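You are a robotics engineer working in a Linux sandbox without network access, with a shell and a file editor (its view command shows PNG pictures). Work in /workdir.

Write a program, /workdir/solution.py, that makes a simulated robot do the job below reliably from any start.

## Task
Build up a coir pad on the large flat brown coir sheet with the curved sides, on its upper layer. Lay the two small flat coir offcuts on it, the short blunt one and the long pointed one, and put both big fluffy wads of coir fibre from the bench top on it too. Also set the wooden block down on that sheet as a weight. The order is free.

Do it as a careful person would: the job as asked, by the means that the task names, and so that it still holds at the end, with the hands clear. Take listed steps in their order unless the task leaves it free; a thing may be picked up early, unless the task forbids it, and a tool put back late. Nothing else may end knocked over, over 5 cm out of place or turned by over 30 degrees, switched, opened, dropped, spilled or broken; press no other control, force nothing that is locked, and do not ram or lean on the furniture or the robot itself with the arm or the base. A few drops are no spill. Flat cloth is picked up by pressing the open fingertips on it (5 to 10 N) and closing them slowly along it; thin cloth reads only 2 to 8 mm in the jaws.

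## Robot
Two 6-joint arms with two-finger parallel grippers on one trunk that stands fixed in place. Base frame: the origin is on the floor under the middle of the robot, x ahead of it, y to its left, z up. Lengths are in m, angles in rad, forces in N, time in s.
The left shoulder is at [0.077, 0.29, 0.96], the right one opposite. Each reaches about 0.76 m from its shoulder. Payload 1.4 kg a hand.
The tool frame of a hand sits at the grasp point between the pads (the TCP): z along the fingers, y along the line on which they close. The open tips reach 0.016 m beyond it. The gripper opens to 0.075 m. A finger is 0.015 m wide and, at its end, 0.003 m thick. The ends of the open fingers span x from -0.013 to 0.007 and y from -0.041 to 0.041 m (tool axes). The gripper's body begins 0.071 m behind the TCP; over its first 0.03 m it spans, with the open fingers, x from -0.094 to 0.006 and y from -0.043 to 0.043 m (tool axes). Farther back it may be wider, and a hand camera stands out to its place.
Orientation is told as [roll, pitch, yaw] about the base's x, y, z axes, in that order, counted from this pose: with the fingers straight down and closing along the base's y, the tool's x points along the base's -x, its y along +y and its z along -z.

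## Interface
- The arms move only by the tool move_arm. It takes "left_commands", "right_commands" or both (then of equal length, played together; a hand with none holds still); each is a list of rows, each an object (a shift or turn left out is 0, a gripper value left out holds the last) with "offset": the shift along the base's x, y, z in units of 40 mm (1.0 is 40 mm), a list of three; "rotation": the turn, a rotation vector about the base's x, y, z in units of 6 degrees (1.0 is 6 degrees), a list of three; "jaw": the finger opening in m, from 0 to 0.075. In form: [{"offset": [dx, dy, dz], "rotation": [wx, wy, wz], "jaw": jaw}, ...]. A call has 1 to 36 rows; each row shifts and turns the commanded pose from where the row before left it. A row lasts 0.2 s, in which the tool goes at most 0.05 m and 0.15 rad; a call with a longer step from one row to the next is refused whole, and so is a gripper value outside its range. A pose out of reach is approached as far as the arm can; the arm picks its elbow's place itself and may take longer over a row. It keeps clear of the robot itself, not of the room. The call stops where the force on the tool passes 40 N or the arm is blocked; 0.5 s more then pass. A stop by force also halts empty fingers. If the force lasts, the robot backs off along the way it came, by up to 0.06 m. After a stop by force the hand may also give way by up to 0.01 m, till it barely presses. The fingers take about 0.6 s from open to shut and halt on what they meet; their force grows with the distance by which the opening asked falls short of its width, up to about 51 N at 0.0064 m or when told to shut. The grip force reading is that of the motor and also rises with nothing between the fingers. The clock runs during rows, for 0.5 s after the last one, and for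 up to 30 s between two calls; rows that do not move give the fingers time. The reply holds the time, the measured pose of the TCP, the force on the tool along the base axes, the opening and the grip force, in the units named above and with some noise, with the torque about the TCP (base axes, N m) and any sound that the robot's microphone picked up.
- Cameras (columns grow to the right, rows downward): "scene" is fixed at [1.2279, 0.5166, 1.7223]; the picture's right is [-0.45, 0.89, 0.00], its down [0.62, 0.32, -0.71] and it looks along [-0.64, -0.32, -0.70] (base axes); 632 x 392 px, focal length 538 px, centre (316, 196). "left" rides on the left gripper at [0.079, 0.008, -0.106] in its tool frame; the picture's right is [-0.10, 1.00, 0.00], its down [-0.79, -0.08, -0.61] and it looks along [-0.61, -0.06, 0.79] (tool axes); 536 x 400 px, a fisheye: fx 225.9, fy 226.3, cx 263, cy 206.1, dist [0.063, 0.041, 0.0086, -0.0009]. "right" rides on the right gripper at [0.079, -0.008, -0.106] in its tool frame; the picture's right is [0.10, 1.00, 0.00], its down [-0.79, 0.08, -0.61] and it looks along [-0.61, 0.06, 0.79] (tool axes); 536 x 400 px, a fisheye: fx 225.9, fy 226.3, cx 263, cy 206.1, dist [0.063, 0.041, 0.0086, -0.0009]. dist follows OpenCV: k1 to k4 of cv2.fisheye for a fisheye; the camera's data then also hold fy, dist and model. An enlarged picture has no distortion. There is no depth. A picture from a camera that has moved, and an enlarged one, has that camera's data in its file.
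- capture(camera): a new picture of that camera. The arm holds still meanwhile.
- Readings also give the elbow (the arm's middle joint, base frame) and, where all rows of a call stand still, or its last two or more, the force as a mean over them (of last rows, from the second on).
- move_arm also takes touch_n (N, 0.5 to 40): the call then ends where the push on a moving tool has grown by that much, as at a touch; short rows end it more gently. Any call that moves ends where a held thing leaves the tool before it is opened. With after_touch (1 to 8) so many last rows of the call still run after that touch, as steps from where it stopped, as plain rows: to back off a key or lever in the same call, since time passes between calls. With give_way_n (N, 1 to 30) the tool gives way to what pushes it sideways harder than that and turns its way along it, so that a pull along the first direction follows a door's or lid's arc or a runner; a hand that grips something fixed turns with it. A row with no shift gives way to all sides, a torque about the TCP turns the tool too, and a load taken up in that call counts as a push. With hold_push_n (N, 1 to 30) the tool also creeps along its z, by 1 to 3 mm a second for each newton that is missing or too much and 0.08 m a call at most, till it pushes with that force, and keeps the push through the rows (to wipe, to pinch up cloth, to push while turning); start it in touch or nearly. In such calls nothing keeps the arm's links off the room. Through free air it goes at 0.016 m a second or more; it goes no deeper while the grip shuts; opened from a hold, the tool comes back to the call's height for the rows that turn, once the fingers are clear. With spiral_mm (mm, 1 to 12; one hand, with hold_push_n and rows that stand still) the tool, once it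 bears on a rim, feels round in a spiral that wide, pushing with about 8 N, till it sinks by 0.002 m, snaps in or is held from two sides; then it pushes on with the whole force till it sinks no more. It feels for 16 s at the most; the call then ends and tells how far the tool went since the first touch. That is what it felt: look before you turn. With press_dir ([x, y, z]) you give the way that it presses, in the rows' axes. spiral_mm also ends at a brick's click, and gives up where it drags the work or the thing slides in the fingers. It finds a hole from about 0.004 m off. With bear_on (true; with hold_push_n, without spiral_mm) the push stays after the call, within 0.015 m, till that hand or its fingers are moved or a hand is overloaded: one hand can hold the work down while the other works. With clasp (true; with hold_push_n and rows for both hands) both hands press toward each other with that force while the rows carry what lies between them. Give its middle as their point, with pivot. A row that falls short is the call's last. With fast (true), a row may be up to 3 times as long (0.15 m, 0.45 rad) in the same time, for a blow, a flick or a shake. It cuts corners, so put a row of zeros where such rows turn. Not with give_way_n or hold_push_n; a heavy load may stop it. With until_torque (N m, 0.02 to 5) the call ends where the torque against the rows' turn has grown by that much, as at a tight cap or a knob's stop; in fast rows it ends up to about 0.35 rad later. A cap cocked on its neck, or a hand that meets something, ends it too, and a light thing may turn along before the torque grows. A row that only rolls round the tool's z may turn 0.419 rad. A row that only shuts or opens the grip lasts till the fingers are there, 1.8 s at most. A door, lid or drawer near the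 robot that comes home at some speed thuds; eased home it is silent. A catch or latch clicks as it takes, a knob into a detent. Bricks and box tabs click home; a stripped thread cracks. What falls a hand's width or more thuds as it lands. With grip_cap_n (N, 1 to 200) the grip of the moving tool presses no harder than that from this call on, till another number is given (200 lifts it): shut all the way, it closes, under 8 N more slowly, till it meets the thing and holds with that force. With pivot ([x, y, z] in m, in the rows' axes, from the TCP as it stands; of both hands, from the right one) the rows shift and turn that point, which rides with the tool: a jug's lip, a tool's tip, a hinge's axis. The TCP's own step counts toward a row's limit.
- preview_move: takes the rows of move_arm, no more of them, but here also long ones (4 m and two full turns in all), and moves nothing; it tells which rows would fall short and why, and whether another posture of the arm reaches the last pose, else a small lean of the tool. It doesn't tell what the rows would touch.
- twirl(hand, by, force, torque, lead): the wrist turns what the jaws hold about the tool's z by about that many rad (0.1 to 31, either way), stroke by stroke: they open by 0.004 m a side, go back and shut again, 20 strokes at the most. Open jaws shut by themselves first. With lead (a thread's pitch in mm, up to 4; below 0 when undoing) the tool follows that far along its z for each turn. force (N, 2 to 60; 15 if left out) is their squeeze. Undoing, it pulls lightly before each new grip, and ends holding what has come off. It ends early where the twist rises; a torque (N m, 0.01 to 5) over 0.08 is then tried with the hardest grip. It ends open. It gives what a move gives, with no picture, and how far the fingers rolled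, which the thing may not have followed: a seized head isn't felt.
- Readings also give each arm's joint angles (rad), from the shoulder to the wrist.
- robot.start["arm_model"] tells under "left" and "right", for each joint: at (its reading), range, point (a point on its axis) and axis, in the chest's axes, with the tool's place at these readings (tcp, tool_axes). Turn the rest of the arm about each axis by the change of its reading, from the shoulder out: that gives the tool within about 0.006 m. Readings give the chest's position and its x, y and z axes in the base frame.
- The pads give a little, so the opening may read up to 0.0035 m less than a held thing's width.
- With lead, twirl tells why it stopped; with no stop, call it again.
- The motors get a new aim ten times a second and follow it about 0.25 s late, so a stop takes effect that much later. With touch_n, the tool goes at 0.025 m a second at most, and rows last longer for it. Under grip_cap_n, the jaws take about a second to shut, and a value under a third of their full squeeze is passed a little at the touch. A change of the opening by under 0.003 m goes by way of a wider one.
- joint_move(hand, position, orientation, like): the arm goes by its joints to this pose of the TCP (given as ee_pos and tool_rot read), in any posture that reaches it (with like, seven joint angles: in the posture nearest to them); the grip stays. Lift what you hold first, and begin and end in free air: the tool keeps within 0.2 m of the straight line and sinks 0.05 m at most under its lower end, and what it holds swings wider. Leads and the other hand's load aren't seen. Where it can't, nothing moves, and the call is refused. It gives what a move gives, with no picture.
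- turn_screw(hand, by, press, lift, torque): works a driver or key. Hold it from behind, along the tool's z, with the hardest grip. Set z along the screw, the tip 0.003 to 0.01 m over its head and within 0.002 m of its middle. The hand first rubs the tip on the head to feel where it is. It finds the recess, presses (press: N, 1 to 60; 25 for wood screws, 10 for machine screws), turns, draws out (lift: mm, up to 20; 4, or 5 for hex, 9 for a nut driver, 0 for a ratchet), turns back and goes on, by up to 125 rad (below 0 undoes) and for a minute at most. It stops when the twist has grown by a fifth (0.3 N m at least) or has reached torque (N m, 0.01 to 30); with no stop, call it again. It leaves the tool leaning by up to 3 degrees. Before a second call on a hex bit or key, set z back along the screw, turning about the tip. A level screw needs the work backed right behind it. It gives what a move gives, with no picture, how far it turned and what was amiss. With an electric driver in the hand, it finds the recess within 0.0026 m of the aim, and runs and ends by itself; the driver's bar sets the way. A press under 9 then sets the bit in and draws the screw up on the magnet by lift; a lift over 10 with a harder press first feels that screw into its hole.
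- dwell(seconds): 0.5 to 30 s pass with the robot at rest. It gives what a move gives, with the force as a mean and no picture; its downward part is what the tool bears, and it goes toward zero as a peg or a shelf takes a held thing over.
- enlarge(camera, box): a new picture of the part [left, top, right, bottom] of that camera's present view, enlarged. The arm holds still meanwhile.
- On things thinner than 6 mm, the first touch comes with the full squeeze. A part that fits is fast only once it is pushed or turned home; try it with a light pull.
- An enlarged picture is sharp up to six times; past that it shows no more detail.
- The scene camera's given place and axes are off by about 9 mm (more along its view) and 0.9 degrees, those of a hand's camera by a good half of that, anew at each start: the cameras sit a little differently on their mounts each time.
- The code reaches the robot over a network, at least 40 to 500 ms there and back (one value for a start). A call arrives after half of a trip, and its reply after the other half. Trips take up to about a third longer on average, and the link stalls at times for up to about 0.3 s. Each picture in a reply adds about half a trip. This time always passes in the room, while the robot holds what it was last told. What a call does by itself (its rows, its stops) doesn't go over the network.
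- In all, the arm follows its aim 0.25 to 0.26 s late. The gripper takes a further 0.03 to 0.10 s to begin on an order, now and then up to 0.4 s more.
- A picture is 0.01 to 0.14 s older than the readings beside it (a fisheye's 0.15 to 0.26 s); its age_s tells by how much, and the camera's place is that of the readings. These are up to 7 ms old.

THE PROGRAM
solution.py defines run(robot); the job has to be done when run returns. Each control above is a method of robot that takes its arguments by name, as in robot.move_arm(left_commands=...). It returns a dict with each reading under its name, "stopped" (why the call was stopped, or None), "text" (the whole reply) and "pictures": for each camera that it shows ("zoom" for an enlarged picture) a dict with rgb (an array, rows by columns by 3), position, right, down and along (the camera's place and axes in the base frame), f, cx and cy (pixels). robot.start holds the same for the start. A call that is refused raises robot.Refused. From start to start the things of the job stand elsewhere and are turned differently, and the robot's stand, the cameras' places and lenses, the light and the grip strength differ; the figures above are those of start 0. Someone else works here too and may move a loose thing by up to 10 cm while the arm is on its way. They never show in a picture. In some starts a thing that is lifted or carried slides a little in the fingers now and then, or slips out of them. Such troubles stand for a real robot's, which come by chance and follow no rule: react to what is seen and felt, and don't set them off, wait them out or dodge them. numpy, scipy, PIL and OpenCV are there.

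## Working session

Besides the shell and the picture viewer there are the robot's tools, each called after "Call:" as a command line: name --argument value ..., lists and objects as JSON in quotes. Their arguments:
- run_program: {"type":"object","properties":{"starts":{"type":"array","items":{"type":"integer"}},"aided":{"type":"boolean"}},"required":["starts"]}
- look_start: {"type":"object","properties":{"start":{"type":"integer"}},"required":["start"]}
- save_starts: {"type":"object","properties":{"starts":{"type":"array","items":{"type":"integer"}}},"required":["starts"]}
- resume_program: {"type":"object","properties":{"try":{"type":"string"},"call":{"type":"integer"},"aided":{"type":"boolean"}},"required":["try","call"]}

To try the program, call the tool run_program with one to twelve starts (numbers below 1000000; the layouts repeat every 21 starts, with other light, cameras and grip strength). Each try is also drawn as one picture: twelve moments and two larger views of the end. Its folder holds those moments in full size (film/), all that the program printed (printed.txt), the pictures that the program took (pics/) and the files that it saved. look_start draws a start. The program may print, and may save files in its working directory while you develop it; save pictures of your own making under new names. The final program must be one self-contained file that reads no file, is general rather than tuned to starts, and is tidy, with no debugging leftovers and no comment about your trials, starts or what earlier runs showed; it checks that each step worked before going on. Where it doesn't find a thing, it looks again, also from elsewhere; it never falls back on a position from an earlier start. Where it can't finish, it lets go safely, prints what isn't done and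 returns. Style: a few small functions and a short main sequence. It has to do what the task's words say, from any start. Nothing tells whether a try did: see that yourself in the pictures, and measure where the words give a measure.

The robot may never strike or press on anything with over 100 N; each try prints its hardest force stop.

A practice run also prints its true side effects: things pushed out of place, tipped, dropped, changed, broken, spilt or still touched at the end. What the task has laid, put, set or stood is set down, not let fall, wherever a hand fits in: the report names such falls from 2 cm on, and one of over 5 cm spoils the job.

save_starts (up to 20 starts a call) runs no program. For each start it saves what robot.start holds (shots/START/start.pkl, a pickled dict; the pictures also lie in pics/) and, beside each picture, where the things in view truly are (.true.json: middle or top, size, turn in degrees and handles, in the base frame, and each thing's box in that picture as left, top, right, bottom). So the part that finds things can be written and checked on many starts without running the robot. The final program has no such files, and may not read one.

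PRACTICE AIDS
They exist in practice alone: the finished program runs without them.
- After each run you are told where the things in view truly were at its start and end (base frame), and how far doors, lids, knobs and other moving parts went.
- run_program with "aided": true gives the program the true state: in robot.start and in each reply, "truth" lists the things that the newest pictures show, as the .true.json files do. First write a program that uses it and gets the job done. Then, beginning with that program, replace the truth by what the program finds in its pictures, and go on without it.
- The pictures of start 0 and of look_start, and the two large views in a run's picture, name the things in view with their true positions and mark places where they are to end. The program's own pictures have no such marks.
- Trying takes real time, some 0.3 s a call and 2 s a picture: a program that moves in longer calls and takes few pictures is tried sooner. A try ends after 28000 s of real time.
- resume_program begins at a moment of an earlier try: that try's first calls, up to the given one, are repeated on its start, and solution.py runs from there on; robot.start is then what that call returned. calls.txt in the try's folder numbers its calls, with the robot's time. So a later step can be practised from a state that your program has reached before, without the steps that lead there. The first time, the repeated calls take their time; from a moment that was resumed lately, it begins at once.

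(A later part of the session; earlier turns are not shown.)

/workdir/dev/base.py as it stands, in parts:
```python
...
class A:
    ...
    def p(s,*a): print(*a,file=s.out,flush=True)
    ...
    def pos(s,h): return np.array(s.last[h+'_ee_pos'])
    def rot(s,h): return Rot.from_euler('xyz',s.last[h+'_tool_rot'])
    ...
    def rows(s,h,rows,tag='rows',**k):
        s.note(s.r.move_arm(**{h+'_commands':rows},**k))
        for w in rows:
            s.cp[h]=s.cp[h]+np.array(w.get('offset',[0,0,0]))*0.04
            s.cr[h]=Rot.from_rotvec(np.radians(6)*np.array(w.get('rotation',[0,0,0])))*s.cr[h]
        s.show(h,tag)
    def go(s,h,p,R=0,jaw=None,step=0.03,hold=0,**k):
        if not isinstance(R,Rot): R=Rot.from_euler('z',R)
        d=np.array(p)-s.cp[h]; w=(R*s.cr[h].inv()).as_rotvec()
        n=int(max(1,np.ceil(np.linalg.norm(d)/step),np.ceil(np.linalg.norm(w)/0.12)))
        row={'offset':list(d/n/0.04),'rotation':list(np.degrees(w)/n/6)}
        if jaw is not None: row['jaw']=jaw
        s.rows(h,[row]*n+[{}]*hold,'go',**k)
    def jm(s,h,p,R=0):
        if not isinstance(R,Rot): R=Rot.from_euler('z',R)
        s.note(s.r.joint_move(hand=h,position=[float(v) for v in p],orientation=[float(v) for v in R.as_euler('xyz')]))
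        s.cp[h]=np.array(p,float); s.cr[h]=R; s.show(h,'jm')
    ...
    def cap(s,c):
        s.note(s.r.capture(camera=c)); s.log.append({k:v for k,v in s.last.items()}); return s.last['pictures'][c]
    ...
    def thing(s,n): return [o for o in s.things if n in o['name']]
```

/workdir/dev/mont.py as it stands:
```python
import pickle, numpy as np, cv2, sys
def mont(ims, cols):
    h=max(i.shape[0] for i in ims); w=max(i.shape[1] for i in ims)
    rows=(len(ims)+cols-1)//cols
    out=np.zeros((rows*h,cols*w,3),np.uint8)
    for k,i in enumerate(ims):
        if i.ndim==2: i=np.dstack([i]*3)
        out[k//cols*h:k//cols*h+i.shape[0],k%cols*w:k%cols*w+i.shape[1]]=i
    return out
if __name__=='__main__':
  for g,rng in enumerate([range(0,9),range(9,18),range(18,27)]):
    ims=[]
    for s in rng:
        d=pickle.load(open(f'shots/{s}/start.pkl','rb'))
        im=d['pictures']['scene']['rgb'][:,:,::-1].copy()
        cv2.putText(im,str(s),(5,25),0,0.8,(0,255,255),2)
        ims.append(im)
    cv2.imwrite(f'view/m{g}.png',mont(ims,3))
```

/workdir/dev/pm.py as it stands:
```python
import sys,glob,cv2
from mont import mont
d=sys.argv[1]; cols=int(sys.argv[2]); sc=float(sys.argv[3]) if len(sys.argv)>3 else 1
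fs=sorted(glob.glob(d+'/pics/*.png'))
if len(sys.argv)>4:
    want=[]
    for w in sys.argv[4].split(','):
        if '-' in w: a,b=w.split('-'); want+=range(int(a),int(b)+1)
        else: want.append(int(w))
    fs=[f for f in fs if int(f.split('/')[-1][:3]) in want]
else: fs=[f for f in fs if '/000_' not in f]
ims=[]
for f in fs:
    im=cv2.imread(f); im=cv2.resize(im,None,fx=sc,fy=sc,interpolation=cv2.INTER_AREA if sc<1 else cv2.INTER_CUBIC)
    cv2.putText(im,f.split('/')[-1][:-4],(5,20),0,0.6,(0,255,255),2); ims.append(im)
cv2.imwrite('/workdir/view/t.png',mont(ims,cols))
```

Call:
run_program --starts '[0]' --aided true

```text
start 0: the program ran to its end; ended at 190 s after 100 calls; force stops 0; side effects: offcut narrow is still touched; picture: runs/007_start0/film.png
truly, at the start (base frame, m): narrow coir offcut middle [0.48, -0.25, 0.751], its own corners [[0.438, -0.246, 0.751], [0.45, -0.277, 0.751], [0.518, -0.253, 0.751], [0.514, -0.226, 0.751]], 100% lying open; pale coir ply middle [0.515, -0.029, 0.752], its own corners [[0.346, 0.035, 0.752], [0.349, -0.064, 0.752], [0.682, -0.126, 0.752], [0.687, 0.057, 0.752]], 100% lying open; pointed coir offcut middle [0.367, -0.182, 0.751], its own corners [[0.289, -0.184, 0.751], [0.289, -0.19, 0.751], [0.447, -0.183, 0.751], [0.442, -0.154, 0.751]], 100% lying open; coir wad middle [0.483, 0.163, 0.77]; coir wad middle [0.651, 0.182, 0.763]; wooden pressing block middle [0.641, 0.409, 0.77], turned -167.0 degrees; long coir sheet middle [0.525, -0.029, 0.751], its own corners [[0.326, 0.036, 0.751], [0.328, -0.064, 0.751], [0.722, -0.126, 0.751], [0.729, 0.054, 0.751]], 100% lying open
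truly, at the end (base frame, m): narrow coir offcut middle [0.516, -0.226, 0.795], its own corners [[0.493, -0.225, 0.811], [0.495, -0.227, 0.778], [0.524, -0.206, 0.78], [0.523, -0.202, 0.807]], 38% lying open; pale coir ply middle [0.515, -0.029, 0.752], its own corners [[0.346, 0.035, 0.752], [0.349, -0.064, 0.752], [0.682, -0.126, 0.752], [0.687, 0.057, 0.752]], 100% lying open; pointed coir offcut middle [0.367, -0.182, 0.751], its own corners [[0.289, -0.184, 0.751], [0.289, -0.19, 0.751], [0.447, -0.183, 0.751], [0.442, -0.154, 0.751]], 100% lying open; coir wad middle [0.483, 0.163, 0.77]; coir wad middle [0.651, 0.182, 0.763]; wooden pressing block middle [0.641, 0.409, 0.77], turned -167.0 degrees; long coir sheet middle [0.525, -0.029, 0.751], its own corners [[0.326, 0.036, 0.751], [0.328, -0.064, 0.751], [0.722, -0.126, 0.751], [0.729, 0.054, 0.751]], 100% lying open; sponge middle [0.916, -0.145, 0.766]
0 0.05 7 -> 0.0 ([0.495, -0.234, 0.751], 0.751, 1.0)
    after ([0.495, -0.234, 0.751], 0.751, 1.0)
1 0.05 7 -> 0.0003 ([0.509, -0.222, 0.751], 0.751, 1.0)
    after ([0.509, -0.222, 0.751], 0.751, 1.0)
-1 0.05 7 -> 0.0035 ([0.5, -0.221, 0.778], 0.793, 0.47)
    after ([0.512, -0.219, 0.755], 0.765, 1.0)
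2 0.05 7 -> 0.0035 ([0.504, -0.216, 0.78], 0.796, 0.45)
    after ([0.515, -0.217, 0.756], 0.768, 1.0)
-2 0.05 7 -> 0.0032 ([0.502, -0.218, 0.781], 0.801, 0.33)
    after ([0.516, -0.216, 0.759], 0.775, 0.96)
0 0.03 7 -> 0.0028 ([0.507, -0.215, 0.785], 0.805, 0.38)
    after ([0.514, -0.218, 0.759], 0.775, 0.94)
2 0.03 7 -> 0.0032 ([0.507, -0.217, 0.785], 0.806, 0.42)
    after ([0.517, -0.216, 0.759], 0.775, 0.96)
-2 0.03 7 -> 0.0032 ([0.505, -0.217, 0.781], 0.801, 0.38)
    after ([0.518, -0.217, 0.759], 0.775, 0.92)
0 0.06 9 -> 0.0028 ([0.509, -0.223, 0.792], 0.813, 0.19)
    after ([0.516, -0.226, 0.795], 0.811, 0.38)
```

```bash
cd /workdir; grep -E "^(TRIAL|press|close)" runs/007_start0/log.txt | cut -c1-170; python3 dev/pm.py runs/007_start0 3 0.8
```

```text
TRIAL 0 0.05 7 ([0.48, -0.25, 0.751], 0.751, 1.0)
press t 7.7 [ 0.4798 -0.2505  0.766 ] e [ 1.8  0.  -3. ] [-0.2 -0.5  0.2] F [-3.2, 0.2, 7.3] M [-0.12, 0.1, -0.04] g 0.05 0.0 
close t 13.5 [ 0.4841 -0.2465  0.7656] e [ 6.1  4.  -3.4] [ 1.7 -1.7  0.1] F [0.2, -0.3, 9.4] M [-0.03, 0.0, -0.04] g 0.0 39.5 
TRIAL 1 0.05 7 ([0.495, -0.234, 0.751], 0.751, 1.0)
press t 25.7 [ 0.4938 -0.2352  0.7671] e [ 1.3 -0.7 -1.9] [-0.1 -0.9 -0.3] F [1.1, -0.4, 7.0] M [-0.19, 0.13, -0.04] g 0.05 0.1 
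close t 33.7 [ 0.4918 -0.2354  0.7663] e [-0.7 -0.9 -2.7] [ 0.3 -0.4 -0.1] F [-1.7, -1.3, 9.7] M [-0.11, -0.12, -0.02] g 0.001 3.8 
TRIAL -1 0.05 7 ([0.509, -0.222, 0.751], 0.751, 1.0)
press t 45.4 [ 0.5101 -0.2238  0.7668] e [ 2.8 -1.3 -2.2] [ 0.3 -0.8 -0.1] F [-0.7, 0.2, 7.7] M [-0.06, -0.06, -0.04] g 0.0504 0.1 
close t 53.4 [ 0.5121 -0.2219  0.7665] e [ 4.8  0.6 -2.5] [ 1.3 -1.6 -0.1] F [-0.1, -0.8, 10.3] M [-0.08, -0.11, -0.01] g 0.0035 19.1 
TRIAL 2 0.05 7 ([0.512, -0.219, 0.755], 0.765, 1.0)
press t 66.2 [ 0.5118 -0.2192  0.7672] e [ 1.3  0.8 -1.8] [-0.1 -0.6  0.3] F [-2.4, -1.3, 7.4] M [-0.14, 0.1, 0.04] g 0.0497 1.2 
close t 74.7 [ 0.5135 -0.2171  0.7661] e [ 3.   2.9 -2.9] [ 0.7 -0.9  0.1] F [-3.8, -1.3, 9.8] M [-0.12, -0.11, -0.06] g 0.0035 14.5 
TRIAL -2 0.05 7 ([0.515, -0.217, 0.756], 0.768, 1.0)
press t 87.1 [ 0.5166 -0.2182  0.7675] e [ 2.8 -0.2 -1.5] [ 0.4 -1.   0. ] F [2.1, -0.4, 5.6] M [-0.04, -0.13, -0.05] g 0.0504 0.0 
close t 96.9 [ 0.5228 -0.214   0.7661] e [ 9.1  4.  -2.9] [ 1.7 -2.9 -0.1] F [-2.7, -0.6, 11.0] M [-0.02, -0.07, -0.05] g 0.0035 15.5 
TRIAL 0 0.03 7 ([0.516, -0.216, 0.759], 0.775, 0.96)
press t 110.9 [ 0.5165 -0.2167  0.7669] e [ 1.7  0.3 -2.1] [ 0.  -0.6 -0.2] F [1.5, -0.7, 6.1] M [-0.09, -0.01, -0.08] g 0.0304 0.5 
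close t 113.7 [ 0.5224 -0.2127  0.7664] e [ 7.6  4.3 -2.6] [ 1.5 -2.2 -0.1] F [-1.7, -0.2, 8.8] M [-0.04, -0.12, -0.04] g 0.0028 50.8 
TRIAL 2 0.03 7 ([0.514, -0.218, 0.759], 0.775, 0.94)
press t 126.1 [ 0.513  -0.2169  0.7669] e [ 0.2  1.3 -2.1] [-0.1 -0.5 -0.2] F [-4.9, -0.6, 5.6] M [-0.08, 0.0, -0.08] g 0.0301 0.4 
close t 133.1 [ 0.5186 -0.213   0.766 ] e [ 5.8  5.3 -3. ] [ 1.3 -1.7  0.1] F [-4.8, -0.3, 10.2] M [-0.12, -0.12, -0.06] g 0.0032 18.0 
TRIAL -2 0.03 7 ([0.517, -0.216, 0.759], 0.775, 0.96)
press t 144.9 [ 0.5184 -0.2171  0.7677] e [ 2.1  0.2 -1.3] [ 0.4 -0.9 -0.6] F [4.1, 0.4, 6.7] M [0.0, -0.13, -0.05] g 0.0297 0.1 
close t 151.9 [ 0.5223 -0.2139  0.7669] e [ 6.   3.3 -2.1] [ 1.5 -2.2 -0.2] F [-0.1, -1.5, 9.8] M [-0.06, -0.08, -0.03] g 0.0032 15.5 
TRIAL 0 0.06 9 ([0.518, -0.217, 0.759], 0.775, 0.92)
press t 169.7 [ 0.5181 -0.2174  0.7653] e [ 1.6  0.3 -3.7] [-0.2 -0.9  0.2] F [-1.3, -0.7, 8.1] M [-0.24, 0.1, 0.01] g 0.0598 0.2 
close t 173.9 [ 0.5152 -0.2191  0.7649] e [-1.3 -1.3 -4.1] [ 0.3 -0.4  0.2] F [-0.3, -1.1, 11.3] M [-0.18, -0.07, -0.05] g 0.0028 50.9 
```

View /workdir/view/t.png

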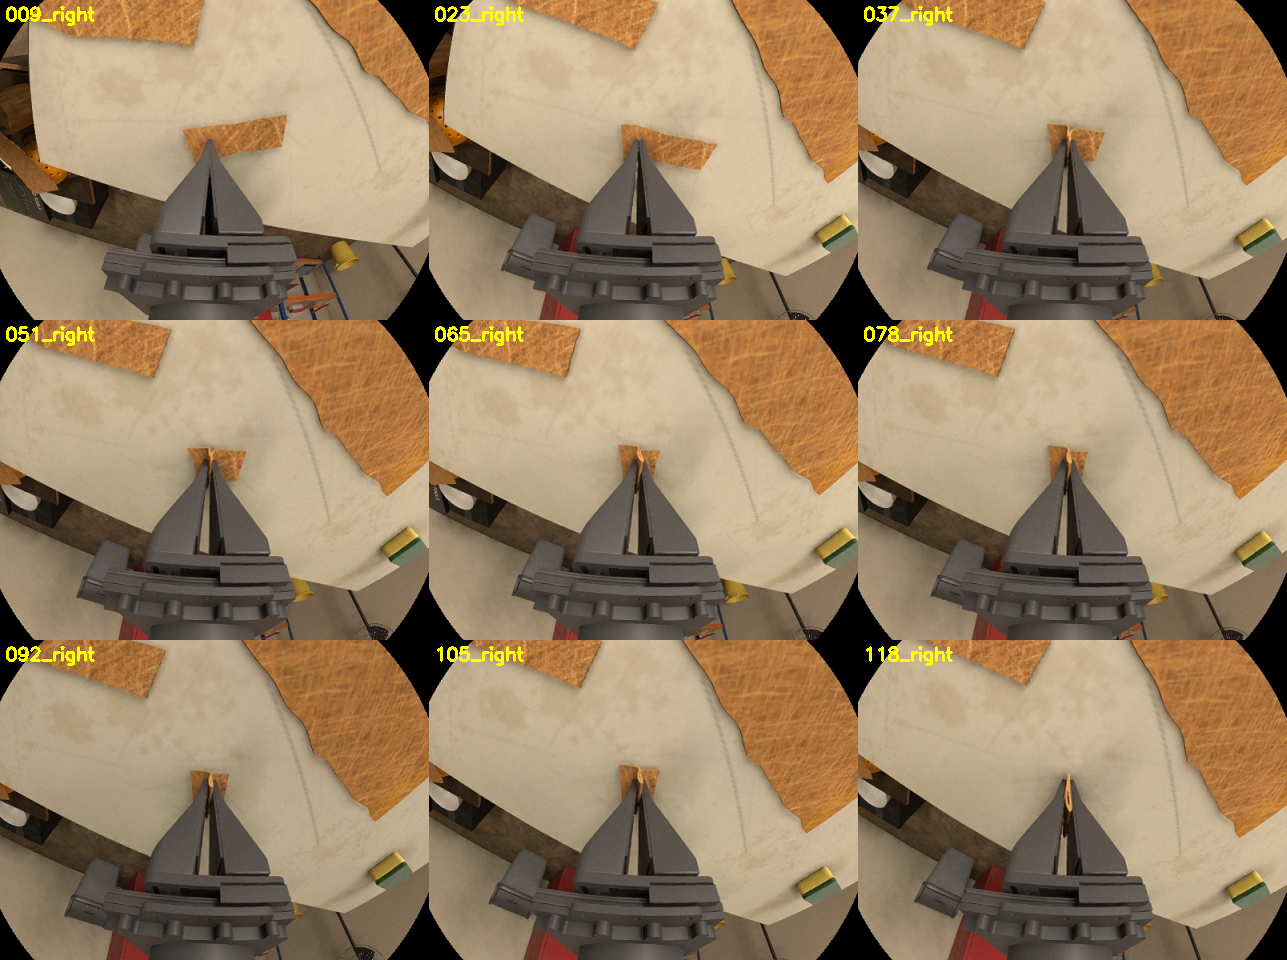

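```bash
cd /workdir; cat dev/base.py > solution.py; cat >> solution.py <<'E'
def desc(o): return (o['centre'],o['top_z'],o['corners'])
B=np.array([0.06,0.3])
def pose(p,lean,spin=0):
    az=np.arctan2(p[1]-B[1],p[0]-B[0])
    return Rot.from_euler('z',az)*Rot.from_euler('y',-lean,degrees=True)*Rot.from_euler('z',spin,degrees=True)
def wad(a,i,lean,dst,lean2,push):
    h='left'
    o=a.thing('wad')[i]; c=np.array(o['centre']); c[2]=0.75
    R=pose(c,lean)
    a.jm(h,c+[0,0,0.12],R); a.cap(h)
    a.go(h,c+[0,0,0.07],R,jaw=0.075)
    for z in (0.055,0.045,0.035,0.025,0.018): a.go(h,c+[0,0,z],R,hold=2)
    a.cap(h); a.p(desc(a.thing('wad')[i]))
    a.rows(h,[{'jaw':j} for j in np.linspace(0.075,0,9)[1:]],'close')
    a.go(h,c+[0,0,0.14],R); a.cap(h); a.cap('scene'); a.p(desc(a.thing('wad')[i]))
    R=pose(dst,lean2)
    a.go(h,dst+[0,0,0.12],R)
    a.go(h,dst+[0,0,0.035],R); a.cap('scene'); a.p(desc(a.thing('wad')[i]))
    a.rows(h,[{'jaw':j} for j in np.linspace(0.02,0.075,6)],'open')
    a.go(h,dst+[0,0,0.14],R); a.cap(h); a.p(desc(a.thing('wad')[i]))
def run(robot):
    a=A(robot)
    g=np.array(a.thing('ply')[0]['centre']); g[2]=0.75
    a.jm('right',[0.3,-0.35,0.97])
    wad(a,0,20,g+[-0.08,0,0],20,5)
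    wad(a,1,35,g+[0.1,0,0],42,5)
E
```

```text
(no output)
```

Call:
run_program --starts '[0]' --aided true

```text
start 0: the program ran to its end; ended at 50 s after 39 calls; force stops 0; side effects: none; picture: runs/008_start0/film.png
truly, at the start (base frame, m): narrow coir offcut middle [0.48, -0.25, 0.751], its own corners [[0.438, -0.246, 0.751], [0.45, -0.277, 0.751], [0.518, -0.253, 0.751], [0.514, -0.226, 0.751]], 100% lying open; pale coir ply middle [0.515, -0.029, 0.752], its own corners [[0.346, 0.035, 0.752], [0.349, -0.064, 0.752], [0.682, -0.126, 0.752], [0.687, 0.057, 0.752]], 100% lying open; pointed coir offcut middle [0.367, -0.182, 0.751], its own corners [[0.289, -0.184, 0.751], [0.289, -0.19, 0.751], [0.447, -0.183, 0.751], [0.442, -0.154, 0.751]], 100% lying open; coir wad middle [0.483, 0.163, 0.77]; coir wad middle [0.651, 0.182, 0.763]; wooden pressing block middle [0.641, 0.409, 0.77], turned -167.0 degrees; long coir sheet middle [0.525, -0.029, 0.751], its own corners [[0.326, 0.036, 0.751], [0.328, -0.064, 0.751], [0.722, -0.126, 0.751], [0.729, 0.054, 0.751]], 100% lying open
truly, at the end (base frame, m): narrow coir offcut middle [0.48, -0.25, 0.751], its own corners [[0.438, -0.246, 0.751], [0.45, -0.277, 0.751], [0.518, -0.253, 0.751], [0.514, -0.226, 0.751]], 100% lying open; pale coir ply middle [0.485, -0.062, 0.752], its own corners [[0.318, 0.006, 0.752], [0.318, -0.093, 0.752], [0.65, -0.163, 0.752], [0.66, 0.02, 0.752]], 100% lying open; pointed coir offcut middle [0.364, -0.184, 0.751], its own corners [[0.286, -0.186, 0.75], [0.285, -0.192, 0.75], [0.443, -0.185, 0.751], [0.438, -0.155, 0.751]], 100% lying open; coir wad middle [0.48, 0.177, 0.77]; coir wad middle [0.601, -0.052, 0.765]; wooden pressing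 block middle [0.641, 0.409, 0.77], turned -167.0 degrees; long coir sheet middle [0.496, -0.062, 0.751], its own corners [[0.298, 0.008, 0.75], [0.297, -0.093, 0.75], [0.69, -0.164, 0.751], [0.701, 0.016, 0.751]], 100% lying open; sponge middle [0.916, -0.145, 0.766]
truly, parts that move: stapler arm turns from 0 (shut) to 5 (open) degrees: -0 at the start, -0 to -0 on the way, -0 at the end
```

```bash
cd /workdir; cat runs/008_start0/log.txt | sed 's/M \[[^]]*\]//' | cut -c1-170; python3 dev/pm.py runs/008_start0 4 0.75
```

```text
jm t 1.4 [ 0.3034 -0.3518  0.969 ] e [ 3.4 -1.8 -1. ] [-0.8 -0.3 -0.2] F [4.9, 0.2, 1.8]  g 0.0749 0.0 
jm t 2.5 [0.4816 0.1632 0.8725] e [-1.4  0.2  2.5] [ 0.1 -0.   0.2] F [-8.1, 1.4, -0.6]  g 0.0749 0.1 
go t 3.6 [0.485  0.1633 0.826 ] e [2.  0.3 6. ] [-0.  -0.4  0.3] F [-1.2, -0.4, 1.0]  g 0.0749 0.1 
go t 4.8 [0.4842 0.163  0.8115] e [1.2 0.  6.5] [ 0.1 -0.2  0.3] F [0.1, -0.4, 1.5]  g 0.0749 0.0 
go t 6.0 [0.4869 0.1618 0.8039] e [ 3.9 -1.2  8.9] [-0.2 -0.9  0.2] F [0.6, 0.2, 2.5]  g 0.0749 0.0 
go t 7.3 [0.4892 0.1615 0.797 ] e [ 6.2 -1.5 12. ] [-0.3 -1.4  0.2] F [-0.4, -0.2, 3.5]  g 0.0749 0.1 
go t 8.5 [0.493  0.1594 0.7907] e [10.  -3.6 15.7] [-0.5 -2.1  0.2] F [-0.6, 0.7, 3.8]  g 0.0749 0.1 
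go t 9.7 [0.4967 0.159  0.7862] e [13.7 -4.  18.2] [-0.7 -2.8  0.2] F [-0.4, 0.3, 5.1]  g 0.0749 0.1 
([0.489, 0.161, 0.767], 0.798, [[0.502, 0.23, 0.764], [0.468, 0.228, 0.773], [0.452, 0.115, 0.768], [0.525, 0.117, 0.756]])
close t 17.7 [0.4999 0.154  0.7859] e [16.9 -9.  17.9] [-1.8 -3.7 -0.1] F [-1.5, -0.1, 4.0]  g 0.0003 0.9 
go t 19.2 [0.482  0.1589 0.8288] e [ -1.   -4.1 -61.2] [-0.5  0.5 -0.3] F [1.0, -0.4, 1.8]  g 0.0003 0.1 stopped in row 5 (left hand): the held thing left the tool; the c
([0.481, 0.177, 0.77], 0.799, [[0.501, 0.244, 0.767], [0.465, 0.245, 0.764], [0.44, 0.134, 0.766], [0.515, 0.128, 0.764]])
go t 21.5 [ 0.4285 -0.0284  0.8056] e [ -6.5   0.6 -64.4] [ 0.2  1.2 -0. ] F [-7.6, 8.0, 0.4]  g 0.0003 0.0 
go t 22.7 [ 0.4504 -0.0499  0.7664] e [ 15.4 -20.9 -18.6] [-3.7 -3.1 -0.2] F [-6.9, 6.9, 15.7]  g 0.0003 0.1 
([0.48, 0.177, 0.77], 0.799, [[0.501, 0.244, 0.767], [0.465, 0.245, 0.764], [0.44, 0.134, 0.765], [0.515, 0.128, 0.765]])
open t 26.7 [ 0.4641 -0.0519  0.7675] e [ 29.1 -22.9 -17.5] [-4.9 -5.5  0.5] F [-1.2, 3.3, 12.2]  g 0.0745 0.0 
go t 28.1 [ 0.4298 -0.0285  0.8127] e [ -5.2   0.5 -77.3] [1.3 1.9 0.1] F [1.0, -1.1, -3.5]  g 0.0745 0.0 
([0.48, 0.177, 0.77], 0.799, [[0.501, 0.244, 0.767], [0.465, 0.245, 0.764], [0.44, 0.134, 0.765], [0.515, 0.128, 0.765]])
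jm t 29.4 [0.6532 0.1953 0.8754] e [ 2.2 13.3  5.4] [ 0.3 -0.3  1.5] F [-1.2, 2.2, 0.4]  g 0.0745 0.0 
go t 30.6 [0.6532 0.1808 0.8303] e [ 2.2 -1.2 10.3] [-0.1 -0.9  0.2] F [2.0, -1.0, 1.7]  g 0.0745 0.1 
go t 31.8 [0.6524 0.1808 0.8133] e [ 1.4 -1.2  8.3] [-0.  -0.7  0.2] F [-0.9, 0.0, 2.0]  g 0.0745 0.1 
go t 33.0 [0.6523 0.181  0.8027] e [ 1.3 -1.   7.7] [-0.  -0.7  0.2] F [0.4, -0.2, 1.6]  g 0.0745 0.1 
go t 34.2 [0.6521 0.1808 0.7925] e [ 1.1 -1.2  7.5] [-0.  -0.6  0.2] F [-0.6, 0.2, 1.2]  g 0.0745 0.1 
go t 35.4 [0.6547 0.1802 0.787 ] e [ 3.7 -1.8 12. ] [-0.1 -1.2  0.2] F [0.2, -0.3, 1.4]  g 0.0745 0.0 
go t 36.6 [0.6564 0.1802 0.7839] e [ 5.4 -1.8 15.9] [-0.4 -1.7 -0. ] F [-0.3, -0.1, 3.0]  g 0.0745 0.0 
([0.652, 0.181, 0.764], 0.783, [[0.724, 0.158, 0.753], [0.721, 0.201, 0.76], [0.567, 0.225, 0.763], [0.645, 0.12, 0.758]])
close t 40.1 [0.6596 0.1819 0.7834] e [ 8.6 -0.1 15.4] [-0.3 -2.5  0. ] F [-1.1, 1.3, 3.1]  g 0.001 51.1 
go t 41.7 [0.6474 0.1839 0.877 ] e [ -3.6   1.9 -13. ] [ 0.5  1.1 -0.1] F [1.0, 0.2, -2.3]  g 0.001 51.1 
([0.641, 0.185, 0.852], 0.879, [[0.702, 0.205, 0.864], [0.569, 0.238, 0.873], [0.575, 0.177, 0.832], [0.692, 0.147, 0.84]])
go t 44.5 [ 0.6135 -0.0309  0.8758] e [-1.5 -1.9  5.8] [-0.3 -0.1 -0. ] F [-13.7, 7.5, -1.6]  g 0.001 51.4 
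go t 45.8 [ 0.6174 -0.0327  0.7991] e [ 2.4 -3.7 14.1] [-0.9 -1.1  0.1] F [-9.5, 6.2, 2.9]  g 0.001 51.1 
([0.616, -0.034, 0.777], 0.798, [[0.679, -0.034, 0.793], [0.566, 0.042, 0.786], [0.551, -0.023, 0.754], [0.652, -0.089, 0.774]])
open t 48.0 [ 0.6157 -0.0318  0.7947] e [ 0.7 -2.8  9.7] [-0.7 -1.   0.2] F [-4.6, 3.4, 1.7]  g 0.0749 0.0 
go t 49.4 [ 0.6171 -0.032   0.898 ] e [ 2.1 -3.   8. ] [-0.7 -1.1  0.2] F [-0.2, 0.7, 0.9]  g 0.0749 0.1 
([0.601, -0.052, 0.765], 0.784, [[0.672, -0.059, 0.762], [0.538, 0.02, 0.762], [0.573, -0.107, 0.762], [0.66, -0.101, 0.756]])
```

View /workdir/view/t.png

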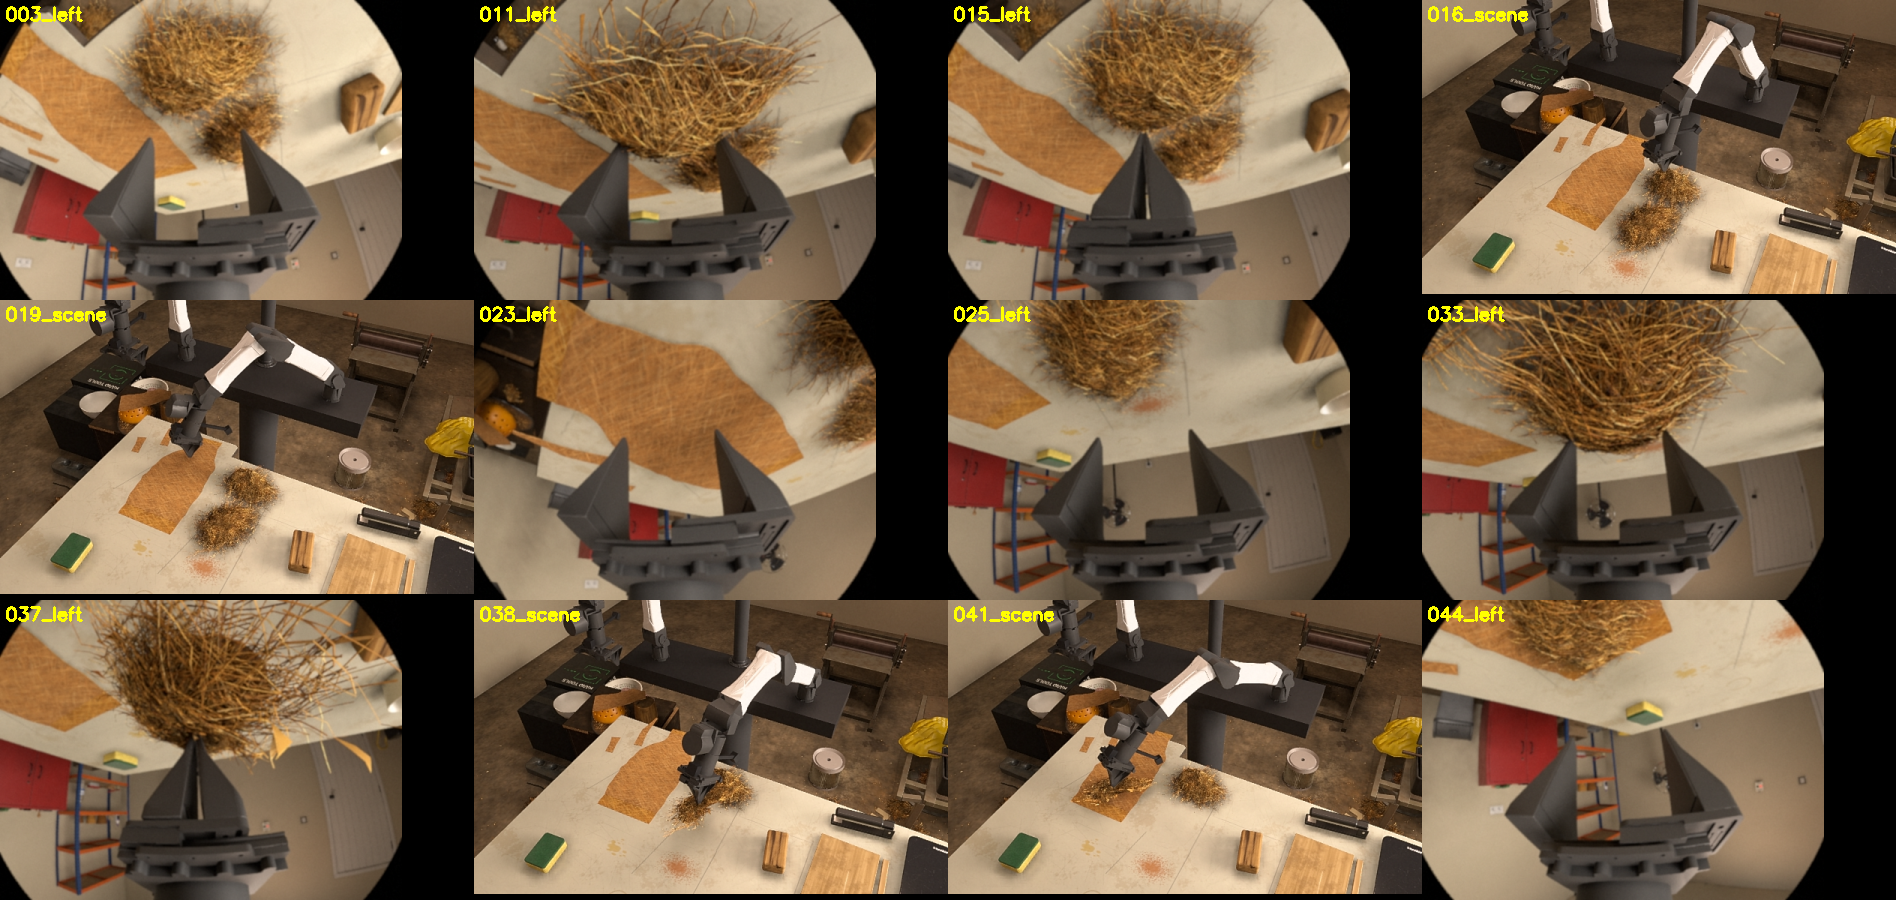

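```bash
cd /workdir; cat >> dev/base.py <<'E'
    def to(s,h,p,R,jaw=None,tol=0.004,step=0.03):
        for i in range(3):
            s.cp[h]=s.pos(h); s.cr[h]=s.rot(h)
            s.go(h,p,R,jaw=jaw,step=step)
            if np.linalg.norm(s.pos(h)-p)<tol: break
E
cat dev/base.py > solution.py; cat >> solution.py <<'E'
def desc(o): return (o['centre'],o['top_z'],[c[2] for c in o['corners']])
B=np.array([0.06,0.3])
def pose(p,lean,spin=0):
    az=np.arctan2(p[1]-B[1],p[0]-B[0])
    return Rot.from_euler('z',az)*Rot.from_euler('y',-lean,degrees=True)*Rot.from_euler('z',spin,degrees=True)
def wad(a,i,lean,spin,push,n):
    h='left'
    o=a.thing('wad')[i]; c=np.array(o['centre']); c[2]=0.75
    R=pose(c,lean,spin)
    a.to(h,c+[0,0,0.12],R,tol=1,jaw=0.075)
    a.to(h,c+[0,0,0.055],R)
    t0=a.last['time_s']
    a.rows(h,[{}]*12,'press',hold_push_n=push,press_dir=[0,0,-1])
    p1=a.pos(h); F=a.last[h+'_wrist_force']; t1=a.last['time_s']
    a.rows(h,[{'jaw':float(j)} for j in np.linspace(0.075,0,n+1)[1:]],'close',hold_push_n=push,press_dir=[0,0,-1])
    g1=(a.last[h+'_finger_gap'],a.last[h+'_grasp_force']); t2=a.last['time_s']
    a.rows(h,[{'jaw':0}],'shut')
    g2=(a.last[h+'_finger_gap'],a.last[h+'_grasp_force'])
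    a.to(h,c+[0,0,0.13],R,tol=0.02)
    print(i,lean,spin,push,n,'at',np.round((p1-c)*1000),F,'t %.1f %.1f'%(t1-t0,t2-t1),g1,g2,(a.last[h+'_finger_gap'],a.last[h+'_grasp_force']),'\n    held',a.pos(h),desc(a.thing('wad')[i]))
    a.to(h,c+[0,0,0.04],R)
    a.rows(h,[{'jaw':0.04},{'jaw':0.075}],'open')
    a.to(h,c+[0,0,0.13],R,tol=1); print('    after',desc(a.thing('wad')[i]))
def run(robot):
    a=A(robot)
    a.jm('right',[0.3,-0.35,0.97])
    for args in [(0,20,0,8,8),(1,30,0,8,8),(0,20,0,5,4),(1,30,0,5,4),(0,0,80,7,4),(1,25,70,7,4),(0,20,0,7,1),(1,30,0,7,1),(0,35,0,10,2),(1,30,-40,10,2)]:
        wad(a,*args)
E
```

```text
(no output)
```

Call:
run_program --starts '[6]' --aided true

```text
start 6: the program ran to its end; ended at 246 s after 122 calls; force stops 0; side effects: fibre wad is still touched; picture: runs/009_start6/film.png
truly, at the start (base frame, m): narrow coir offcut middle [0.43, -0.25, 0.751], its own corners [[0.388, -0.246, 0.751], [0.4, -0.277, 0.751], [0.468, -0.253, 0.751], [0.464, -0.226, 0.751]], 100% lying open; pale coir ply middle [0.465, -0.029, 0.752], its own corners [[0.296, 0.035, 0.752], [0.299, -0.064, 0.752], [0.632, -0.126, 0.752], [0.637, 0.057, 0.752]], 100% lying open; pointed coir offcut middle [0.317, -0.182, 0.751], its own corners [[0.239, -0.184, 0.751], [0.239, -0.19, 0.751], [0.397, -0.183, 0.751], [0.392, -0.154, 0.751]], 100% lying open; coir wad middle [0.433, 0.163, 0.77]; coir wad middle [0.601, 0.182, 0.763]; wooden pressing block middle [0.633, 0.322, 0.77], turned -40.0 degrees; long coir sheet middle [0.475, -0.029, 0.751], its own corners [[0.276, 0.036, 0.751], [0.278, -0.064, 0.751], [0.672, -0.126, 0.751], [0.679, 0.054, 0.751]], 100% lying open; stapler arm middle [0.395, 0.598, 0.788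], turned to -0.0 degrees (shut 0.0, open 5.0)
truly, at the end (base frame, m): narrow coir offcut middle [0.43, -0.25, 0.751], its own corners [[0.388, -0.246, 0.751], [0.4, -0.277, 0.751], [0.468, -0.253, 0.751], [0.464, -0.226, 0.751]], 100% lying open; pale coir ply middle [0.465, -0.029, 0.752], its own corners [[0.296, 0.035, 0.752], [0.299, -0.064, 0.752], [0.632, -0.126, 0.752], [0.637, 0.057, 0.752]], 100% lying open; pointed coir offcut middle [0.317, -0.182, 0.751], its own corners [[0.239, -0.184, 0.751], [0.239, -0.19, 0.751], [0.397, -0.183, 0.751], [0.392, -0.154, 0.751]], 100% lying open; coir wad middle [0.42, 0.159, 0.81]; coir wad middle [0.407, 0.136, 0.763]; wooden pressing block middle [0.633, 0.322, 0.77], turned -40.0 degrees; long coir sheet middle [0.475, -0.029, 0.751], its own corners [[0.276, 0.036, 0.751], [0.278, -0.064, 0.751], [0.672, -0.126, 0.751], [0.679, 0.054, 0.751]], 100% lying open
truly, parts that move: stapler arm turns from 0 (shut) to 5 (open) degrees: -0 at the start, -0 to -0 on the way, -0 at the end
[0.4308 0.1629 0.8782] ([0.423, 0.158, 0.837], 0.869, [0.861, 0.838, 0.82, 0.846])
    after ([0.395, 0.15, 0.77], 0.799, [0.768, 0.764, 0.765, 0.764])
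1 30 0 8 8 at [ 7. -2. 27.] [-3.6, 0.0, 3.7] t 3.3 8.8 (0.0029, 19.2) (0.0029, 18.9) (0.0026, 17.8) 
    held [0.6054 0.1821 0.881 ] ([0.597, 0.188, 0.864], 0.893, [0.866, 0.89, 0.869, 0.849])
    after ([0.586, 0.159, 0.763], 0.782, [0.76, 0.76, 0.76, 0.753])
0 20 0 5 4 at [ 7. -3. 40.] [-0.3, 1.4, 4.8] t 3.3 2.1 (0.0374, 1.6) (0.001, 12.5) (0.001, 12.5) 
    held [0.388  0.1558 0.871 ] ([0.387, 0.177, 0.841], 0.872, [0.847, 0.851, 0.848, 0.817])
    after ([0.4, 0.195, 0.77], 0.799, [0.767, 0.764, 0.766, 0.764])
1 30 0 5 4 at [ 5. -2. 28.] [-1.2, -0.8, 4.0] t 3.3 7.8 (0.0031, 25.8) (0.0031, 25.6) (0.0026, 24.3) 
    held [0.5849 0.1592 0.8796] ([0.572, 0.164, 0.853], 0.916, [0.841, 0.916, 0.868, 0.818])
    after ([0.562, 0.139, 0.763], 0.782, [0.76, 0.76, 0.76, 0.753])
0 0 80 7 4 at [ 3. -1. 25.] [0.6, -0.6, 2.8] t 3.3 2.3 (0.0374, 4.0) (0.0114, 55.6) (0.0104, 50.5) 
    held [0.3957 0.1959 0.87  ] ([0.392, 0.195, 0.863], 0.891, [0.862, 0.87, 0.854, 0.869])
    after ([0.391, 0.197, 0.854], 0.882, [0.847, 0.844, 0.852, 0.85])
1 25 70 7 4 at [ 8. -4. 41.] [0.3, 0.8, 5.9] t 3.3 6.2 (0.0109, 52.4) (0.0109, 52.5) (0.0109, 51.6) 
    held [0.5588 0.1413 0.8766] ([0.52, 0.156, 0.763], 0.782, [0.76, 0.76, 0.76, 0.753])
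    after ([0.495, 0.162, 0.763], 0.782, [0.76, 0.76, 0.76, 0.753])
0 20 0 7 1 at [ 3. -1. 21.] [0.0, -0.1, 3.0] t 3.3 3.3 (0.0104, 56.9) (0.0104, 57.1) (0.0104, 57.0) 
    held [0.5573 0.141  0.881 ] ([0.568, 0.139, 0.895], 0.928, [0.886, 0.909, 0.904, 0.881])
    after ([0.565, 0.143, 0.863], 0.898, [0.822, 0.883, 0.88, 0.84])
1 30 0 7 1 at [ 9. -2. 29.] [-1.0, 1.3, 6.2] t 3.4 3.4 (0.0112, 53.4) (0.0112, 53.4) (0.0109, 52.6) 
    held [0.4812 0.1747 0.8771] ([0.454, 0.168, 0.763], 0.782, [0.76, 0.76, 0.76, 0.753])
    after ([0.452, 0.168, 0.763], 0.782, [0.76, 0.76, 0.76, 0.753])
0 35 0 10 2 at [12. -2. 22.] [-2.6, 0.9, 6.7] t 3.3 5.1 (0.0101, 51.9) (0.0101, 51.9) (0.0101, 51.7) 
    held [0.4865 0.1787 0.8758] ([0.497, 0.178, 0.885], 0.925, [0.853, 0.902, 0.901, 0.875])
    after ([0.489, 0.183, 0.86], 0.892, [0.825, 0.86, 0.87, 0.856])
1 30 -40 10 2 at [10. -6. 34.] [-1.7, 1.8, 9.3] t 3.3 1.7 (0.0416, 2.9) (0.0086, 56.9) (0.0086, 57.4) 
    held [0.4376 0.1449 0.8794] ([0.429, 0.14, 0.763], 0.782, [0.753, 0.76, 0.76, 0.76])
    after ([0.407, 0.136, 0.763], 0.782, [0.754, 0.76, 0.76, 0.76])
```

View /workdir/runs/009_start6/film.png

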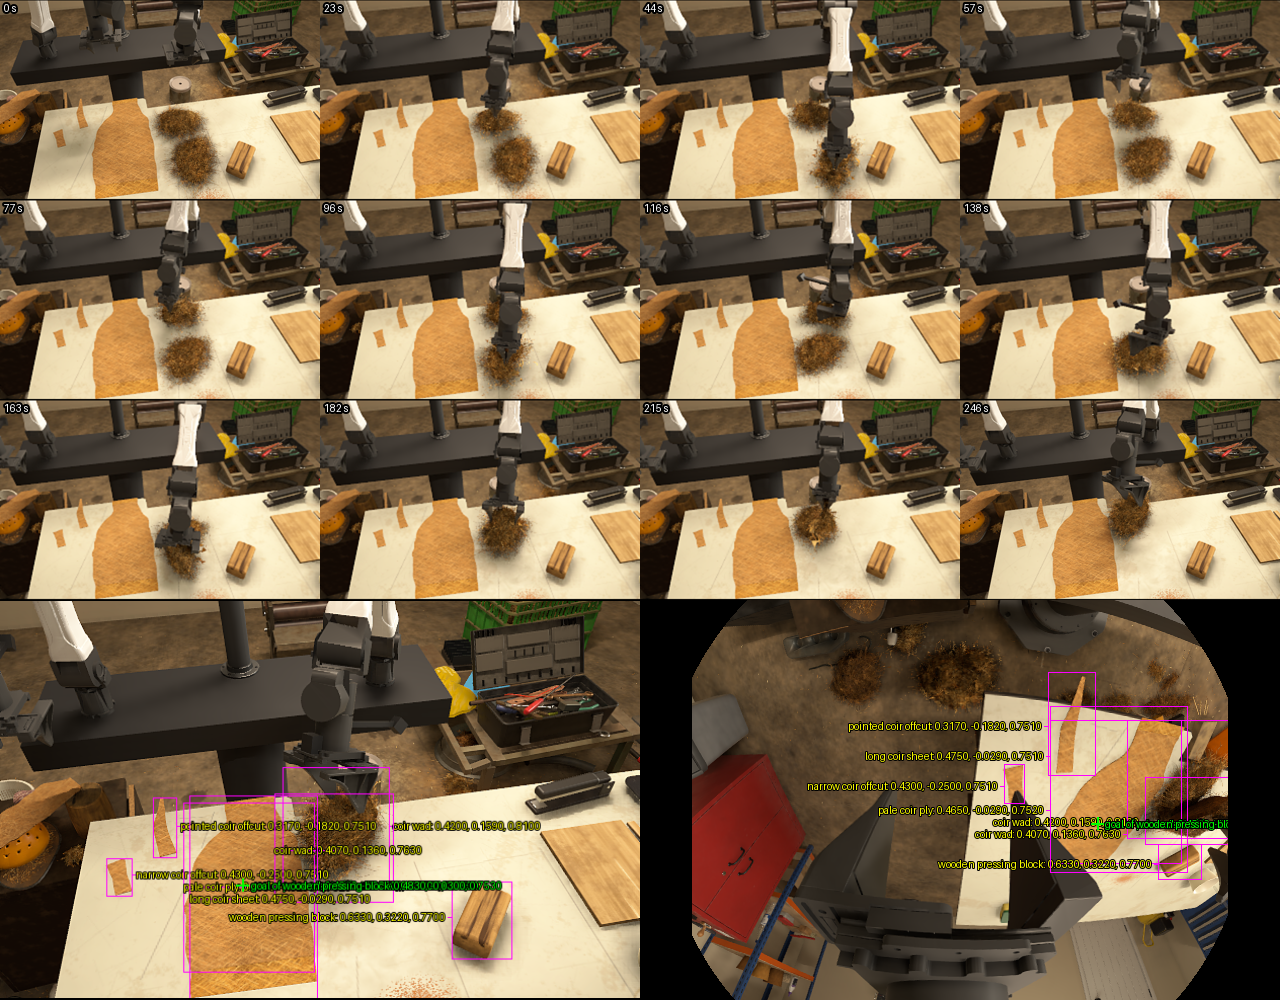

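```bash
cd /workdir; cat dev/base.py > solution.py; cat >> solution.py <<'E'
def desc(o,c): return (np.round((np.array(o['centre'])-c)*1000),np.round((np.array([q[2] for q in o['corners']])-o['centre'][2])*1000))
B=np.array([0.06,0.3])
def pose(p,lean,spin=0):
    az=np.arctan2(p[1]-B[1],p[0]-B[0])
    return Rot.from_euler('z',az)*Rot.from_euler('y',-lean,degrees=True)*Rot.from_euler('z',spin,degrees=True)
def wad(a,i,lean,spin,push,gap):
    h='left'
    o=a.thing('wad')[i]; c=np.array(o['centre']); c[2]=0.75
    R=pose(c,lean,spin)
    a.to(h,c+[0,0,0.12],R,tol=1,jaw=gap)
    a.to(h,c+[0,0,0.055],R)
    t0=a.last['time_s']
    a.rows(h,[{}]*16,'press',hold_push_n=push,press_dir=[0,0,-1])
    p1=a.pos(h); F=a.last[h+'_wrist_force'][2]; t1=a.last['time_s']
    a.rows(h,[{'jaw':0}],'close')
    g1=(a.last[h+'_finger_gap'],a.last[h+'_grasp_force']); t2=a.last['time_s']
    a.rows(h,[{'jaw':0}],'shut',grip_cap_n=45)
    g2=(a.last[h+'_finger_gap'],a.last[h+'_grasp_force'])
    a.to(h,c+[0,0,0.13],R,tol=0.02)
    print(i,lean,spin,push,gap,'at',np.round((p1-c)*1000),F,'t %.1f'%(t2-t1),g1,g2,a.last[h+'_finger_gap'],'held',*desc(a.thing('wad')[i],a.pos(h)),end=' ')
    a.to(h,np.r_[c[:2],p1[2]+0.005],R)
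    a.rows(h,[{'jaw':float(j)} for j in np.linspace(0.015,0.075,8)],'open',grip_cap_n=200)
    q=a.pos(h)
    a.to(h,c+[0,0,0.13],R,tol=1); print('open at',np.round((q-c)*1000),'after',desc(a.thing('wad')[i],c)[0])
    return a.thing('wad')[i]['centre'][2]<0.8
def run(robot):
    a=A(robot)
    a.jm('right',[0.3,-0.35,0.97])
    for args in [(0,20,0,7,0.055),(1,30,0,7,0.055),(0,20,0,7,0.045),(1,30,0,7,0.045),(0,0,80,7,0.055),(1,25,70,7,0.055),(0,35,0,7,0.055),(1,30,-40,7,0.055),(0,20,-80,9,0.06),(1,30,-80,9,0.06)]:
        if not wad(a,*args): break
E
```

```text
(no output)
```

Call:
run_program --starts '[18]' --aided true

```text
start 18: the program ran to its end; ended at 256 s after 128 calls; force stops 0; side effects: none; picture: runs/010_start18/film.png
truly, at the start (base frame, m): narrow coir offcut middle [0.43, -0.25, 0.751], its own corners [[0.388, -0.246, 0.751], [0.4, -0.277, 0.751], [0.468, -0.253, 0.751], [0.464, -0.226, 0.751]], 100% lying open; pale coir ply middle [0.465, -0.029, 0.752], its own corners [[0.296, 0.035, 0.752], [0.299, -0.064, 0.752], [0.632, -0.126, 0.752], [0.637, 0.057, 0.752]], 100% lying open; pointed coir offcut middle [0.317, -0.182, 0.751], its own corners [[0.239, -0.184, 0.751], [0.239, -0.19, 0.751], [0.397, -0.183, 0.751], [0.392, -0.154, 0.751]], 100% lying open; coir wad middle [0.433, 0.163, 0.77]; coir wad middle [0.601, 0.182, 0.763]; wooden pressing block middle [0.449, 0.395, 0.77], turned -57.0 degrees; long coir sheet middle [0.475, -0.029, 0.751], its own corners [[0.276, 0.036, 0.751], [0.278, -0.064, 0.751], [0.672, -0.126, 0.751], [0.679, 0.054, 0.751]], 100% lying open; stapler arm middle [0.395, 0.598, 0.788], turned to -0.0 degrees (shut 0.0, open 5.0); black stapler middle [0.395, 0.6, 0.77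], turned -82.0 degrees; plywood glue board middle [0.57, 0.585, 0.754], turned -90.0 degrees
truly, at the end (base frame, m): narrow coir offcut middle [0.43, -0.25, 0.751], its own corners [[0.388, -0.246, 0.751], [0.4, -0.277, 0.751], [0.468, -0.253, 0.751], [0.464, -0.226, 0.751]], 100% lying open; pale coir ply middle [0.465, -0.029, 0.752], its own corners [[0.296, 0.035, 0.752], [0.299, -0.064, 0.752], [0.632, -0.126, 0.752], [0.637, 0.057, 0.752]], 100% lying open; pointed coir offcut middle [0.317, -0.182, 0.751], its own corners [[0.239, -0.184, 0.751], [0.239, -0.19, 0.751], [0.397, -0.183, 0.751], [0.392, -0.154, 0.751]], 100% lying open; coir wad middle [0.396, 0.223, 0.77]; coir wad middle [0.523, 0.132, 0.763]; wooden pressing block middle [0.449, 0.395, 0.77], turned -57.0 degrees; long coir sheet middle [0.475, -0.029, 0.751], its own corners [[0.276, 0.036, 0.751], [0.278, -0.064, 0.751], [0.672, -0.126, 0.751], [0.679, 0.054, 0.751]], 100% lying open; sponge middle [0.795, -0.145, 0.766]
truly, parts that move: stapler arm turns from 0 (shut) to 5 (open) degrees: -0 at the start, -0 to -0 on the way, -0 at the end
0 20 0 7 0.055 at [11. -4. 38.] 7.1 t 2.4 (0.0, 39.6) (0.0, 39.1) 0.0 held [ -5.   6. -34.] [-13.  11.   6.   1.] open at [ 1. -3. 42.] after [-5. 18. 20.]
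1 30 0 7 0.055 at [ 9. -2. 28.] 5.0 t 2.5 (0.0, 44.5) (0.0, 43.7) 0.0 held [ -13.   -4. -115.] [-10.  -3.  -3.  -3.] open at [ 4.  2. 34.] after [-26. -27.  13.]
0 20 0 7 0.045 at [13. -5. 38.] 6.3 t 1.8 (0.0003, 48.3) (0.0003, 47.7) 0.0003 held [ -7.   6. -28.] [-24.  23.  24.  -4.] open at [ 2. -1. 44.] after [-6. 12. 20.]
1 30 0 7 0.045 at [10. -2. 28.] 6.7 t 2.1 (0.0, 34.5) (0.0, 33.5) 0.0 held [ -12.   -2. -118.] [-10.  -3.  -3.  -3.] open at [ 6.  3. 34.] after [-19. -28.  14.]
0 0 80 7 0.055 at [ 5. -2. 38.] 7.3 t 3.6 (0.0, 44.4) (0.0, 45.1) 0.0 held [   4.    0. -101.] [-5. -2. -6. -5.] open at [ 8. -3. 44.] after [-15.   6.  20.]
1 25 70 7 0.055 at [10. -4. 36.] 6.6 t 1.6 (0.0, 44.3) (0.0, 44.6) 0.0 held [  12.  -11. -116.] [-10.  -3.  -3.  -3.] open at [11. -5. 47.] after [-9.  1. 13.]
0 35 0 7 0.055 at [17. -5. 34.] 6.9 t 6.1 (0.0, 0.8) (0.0, 1.9) 0.0 held [  -5.    1. -101.] [-5. -4. -6. -5.] open at [ 2. -5. 40.] after [-21.  23.  20.]
1 30 -40 7 0.055 at [ 9. -6. 34.] 7.5 t 1.6 (0.0, 44.4) (0.0, 44.4) 0.0 held [   3.   10. -115.] [-10.  -3.  -3.  -3.] open at [10.  2. 45.] after [-16.  -1.  13.]
0 20 -80 9 0.06 at [ 8.  2. 32.] 10.3 t 2.8 (0.0019, 57.8) (0.0019, 58.1) 0.0009 held [  8.  -2. -28.] [ 11.  -1.   5. -13.] open at [ 2. -0. 35.] after [12.  0. 20.]
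1 30 -80 9 0.06 at [14. -4. 38.] 8.8 t 1.6 (0.0, 44.2) (0.0, 44.4) 0.0 held [  16.    2. -116.] [-10.  -3.  -3.  -3.] open at [13. -4. 52.] after [-8.  6. 13.]
```

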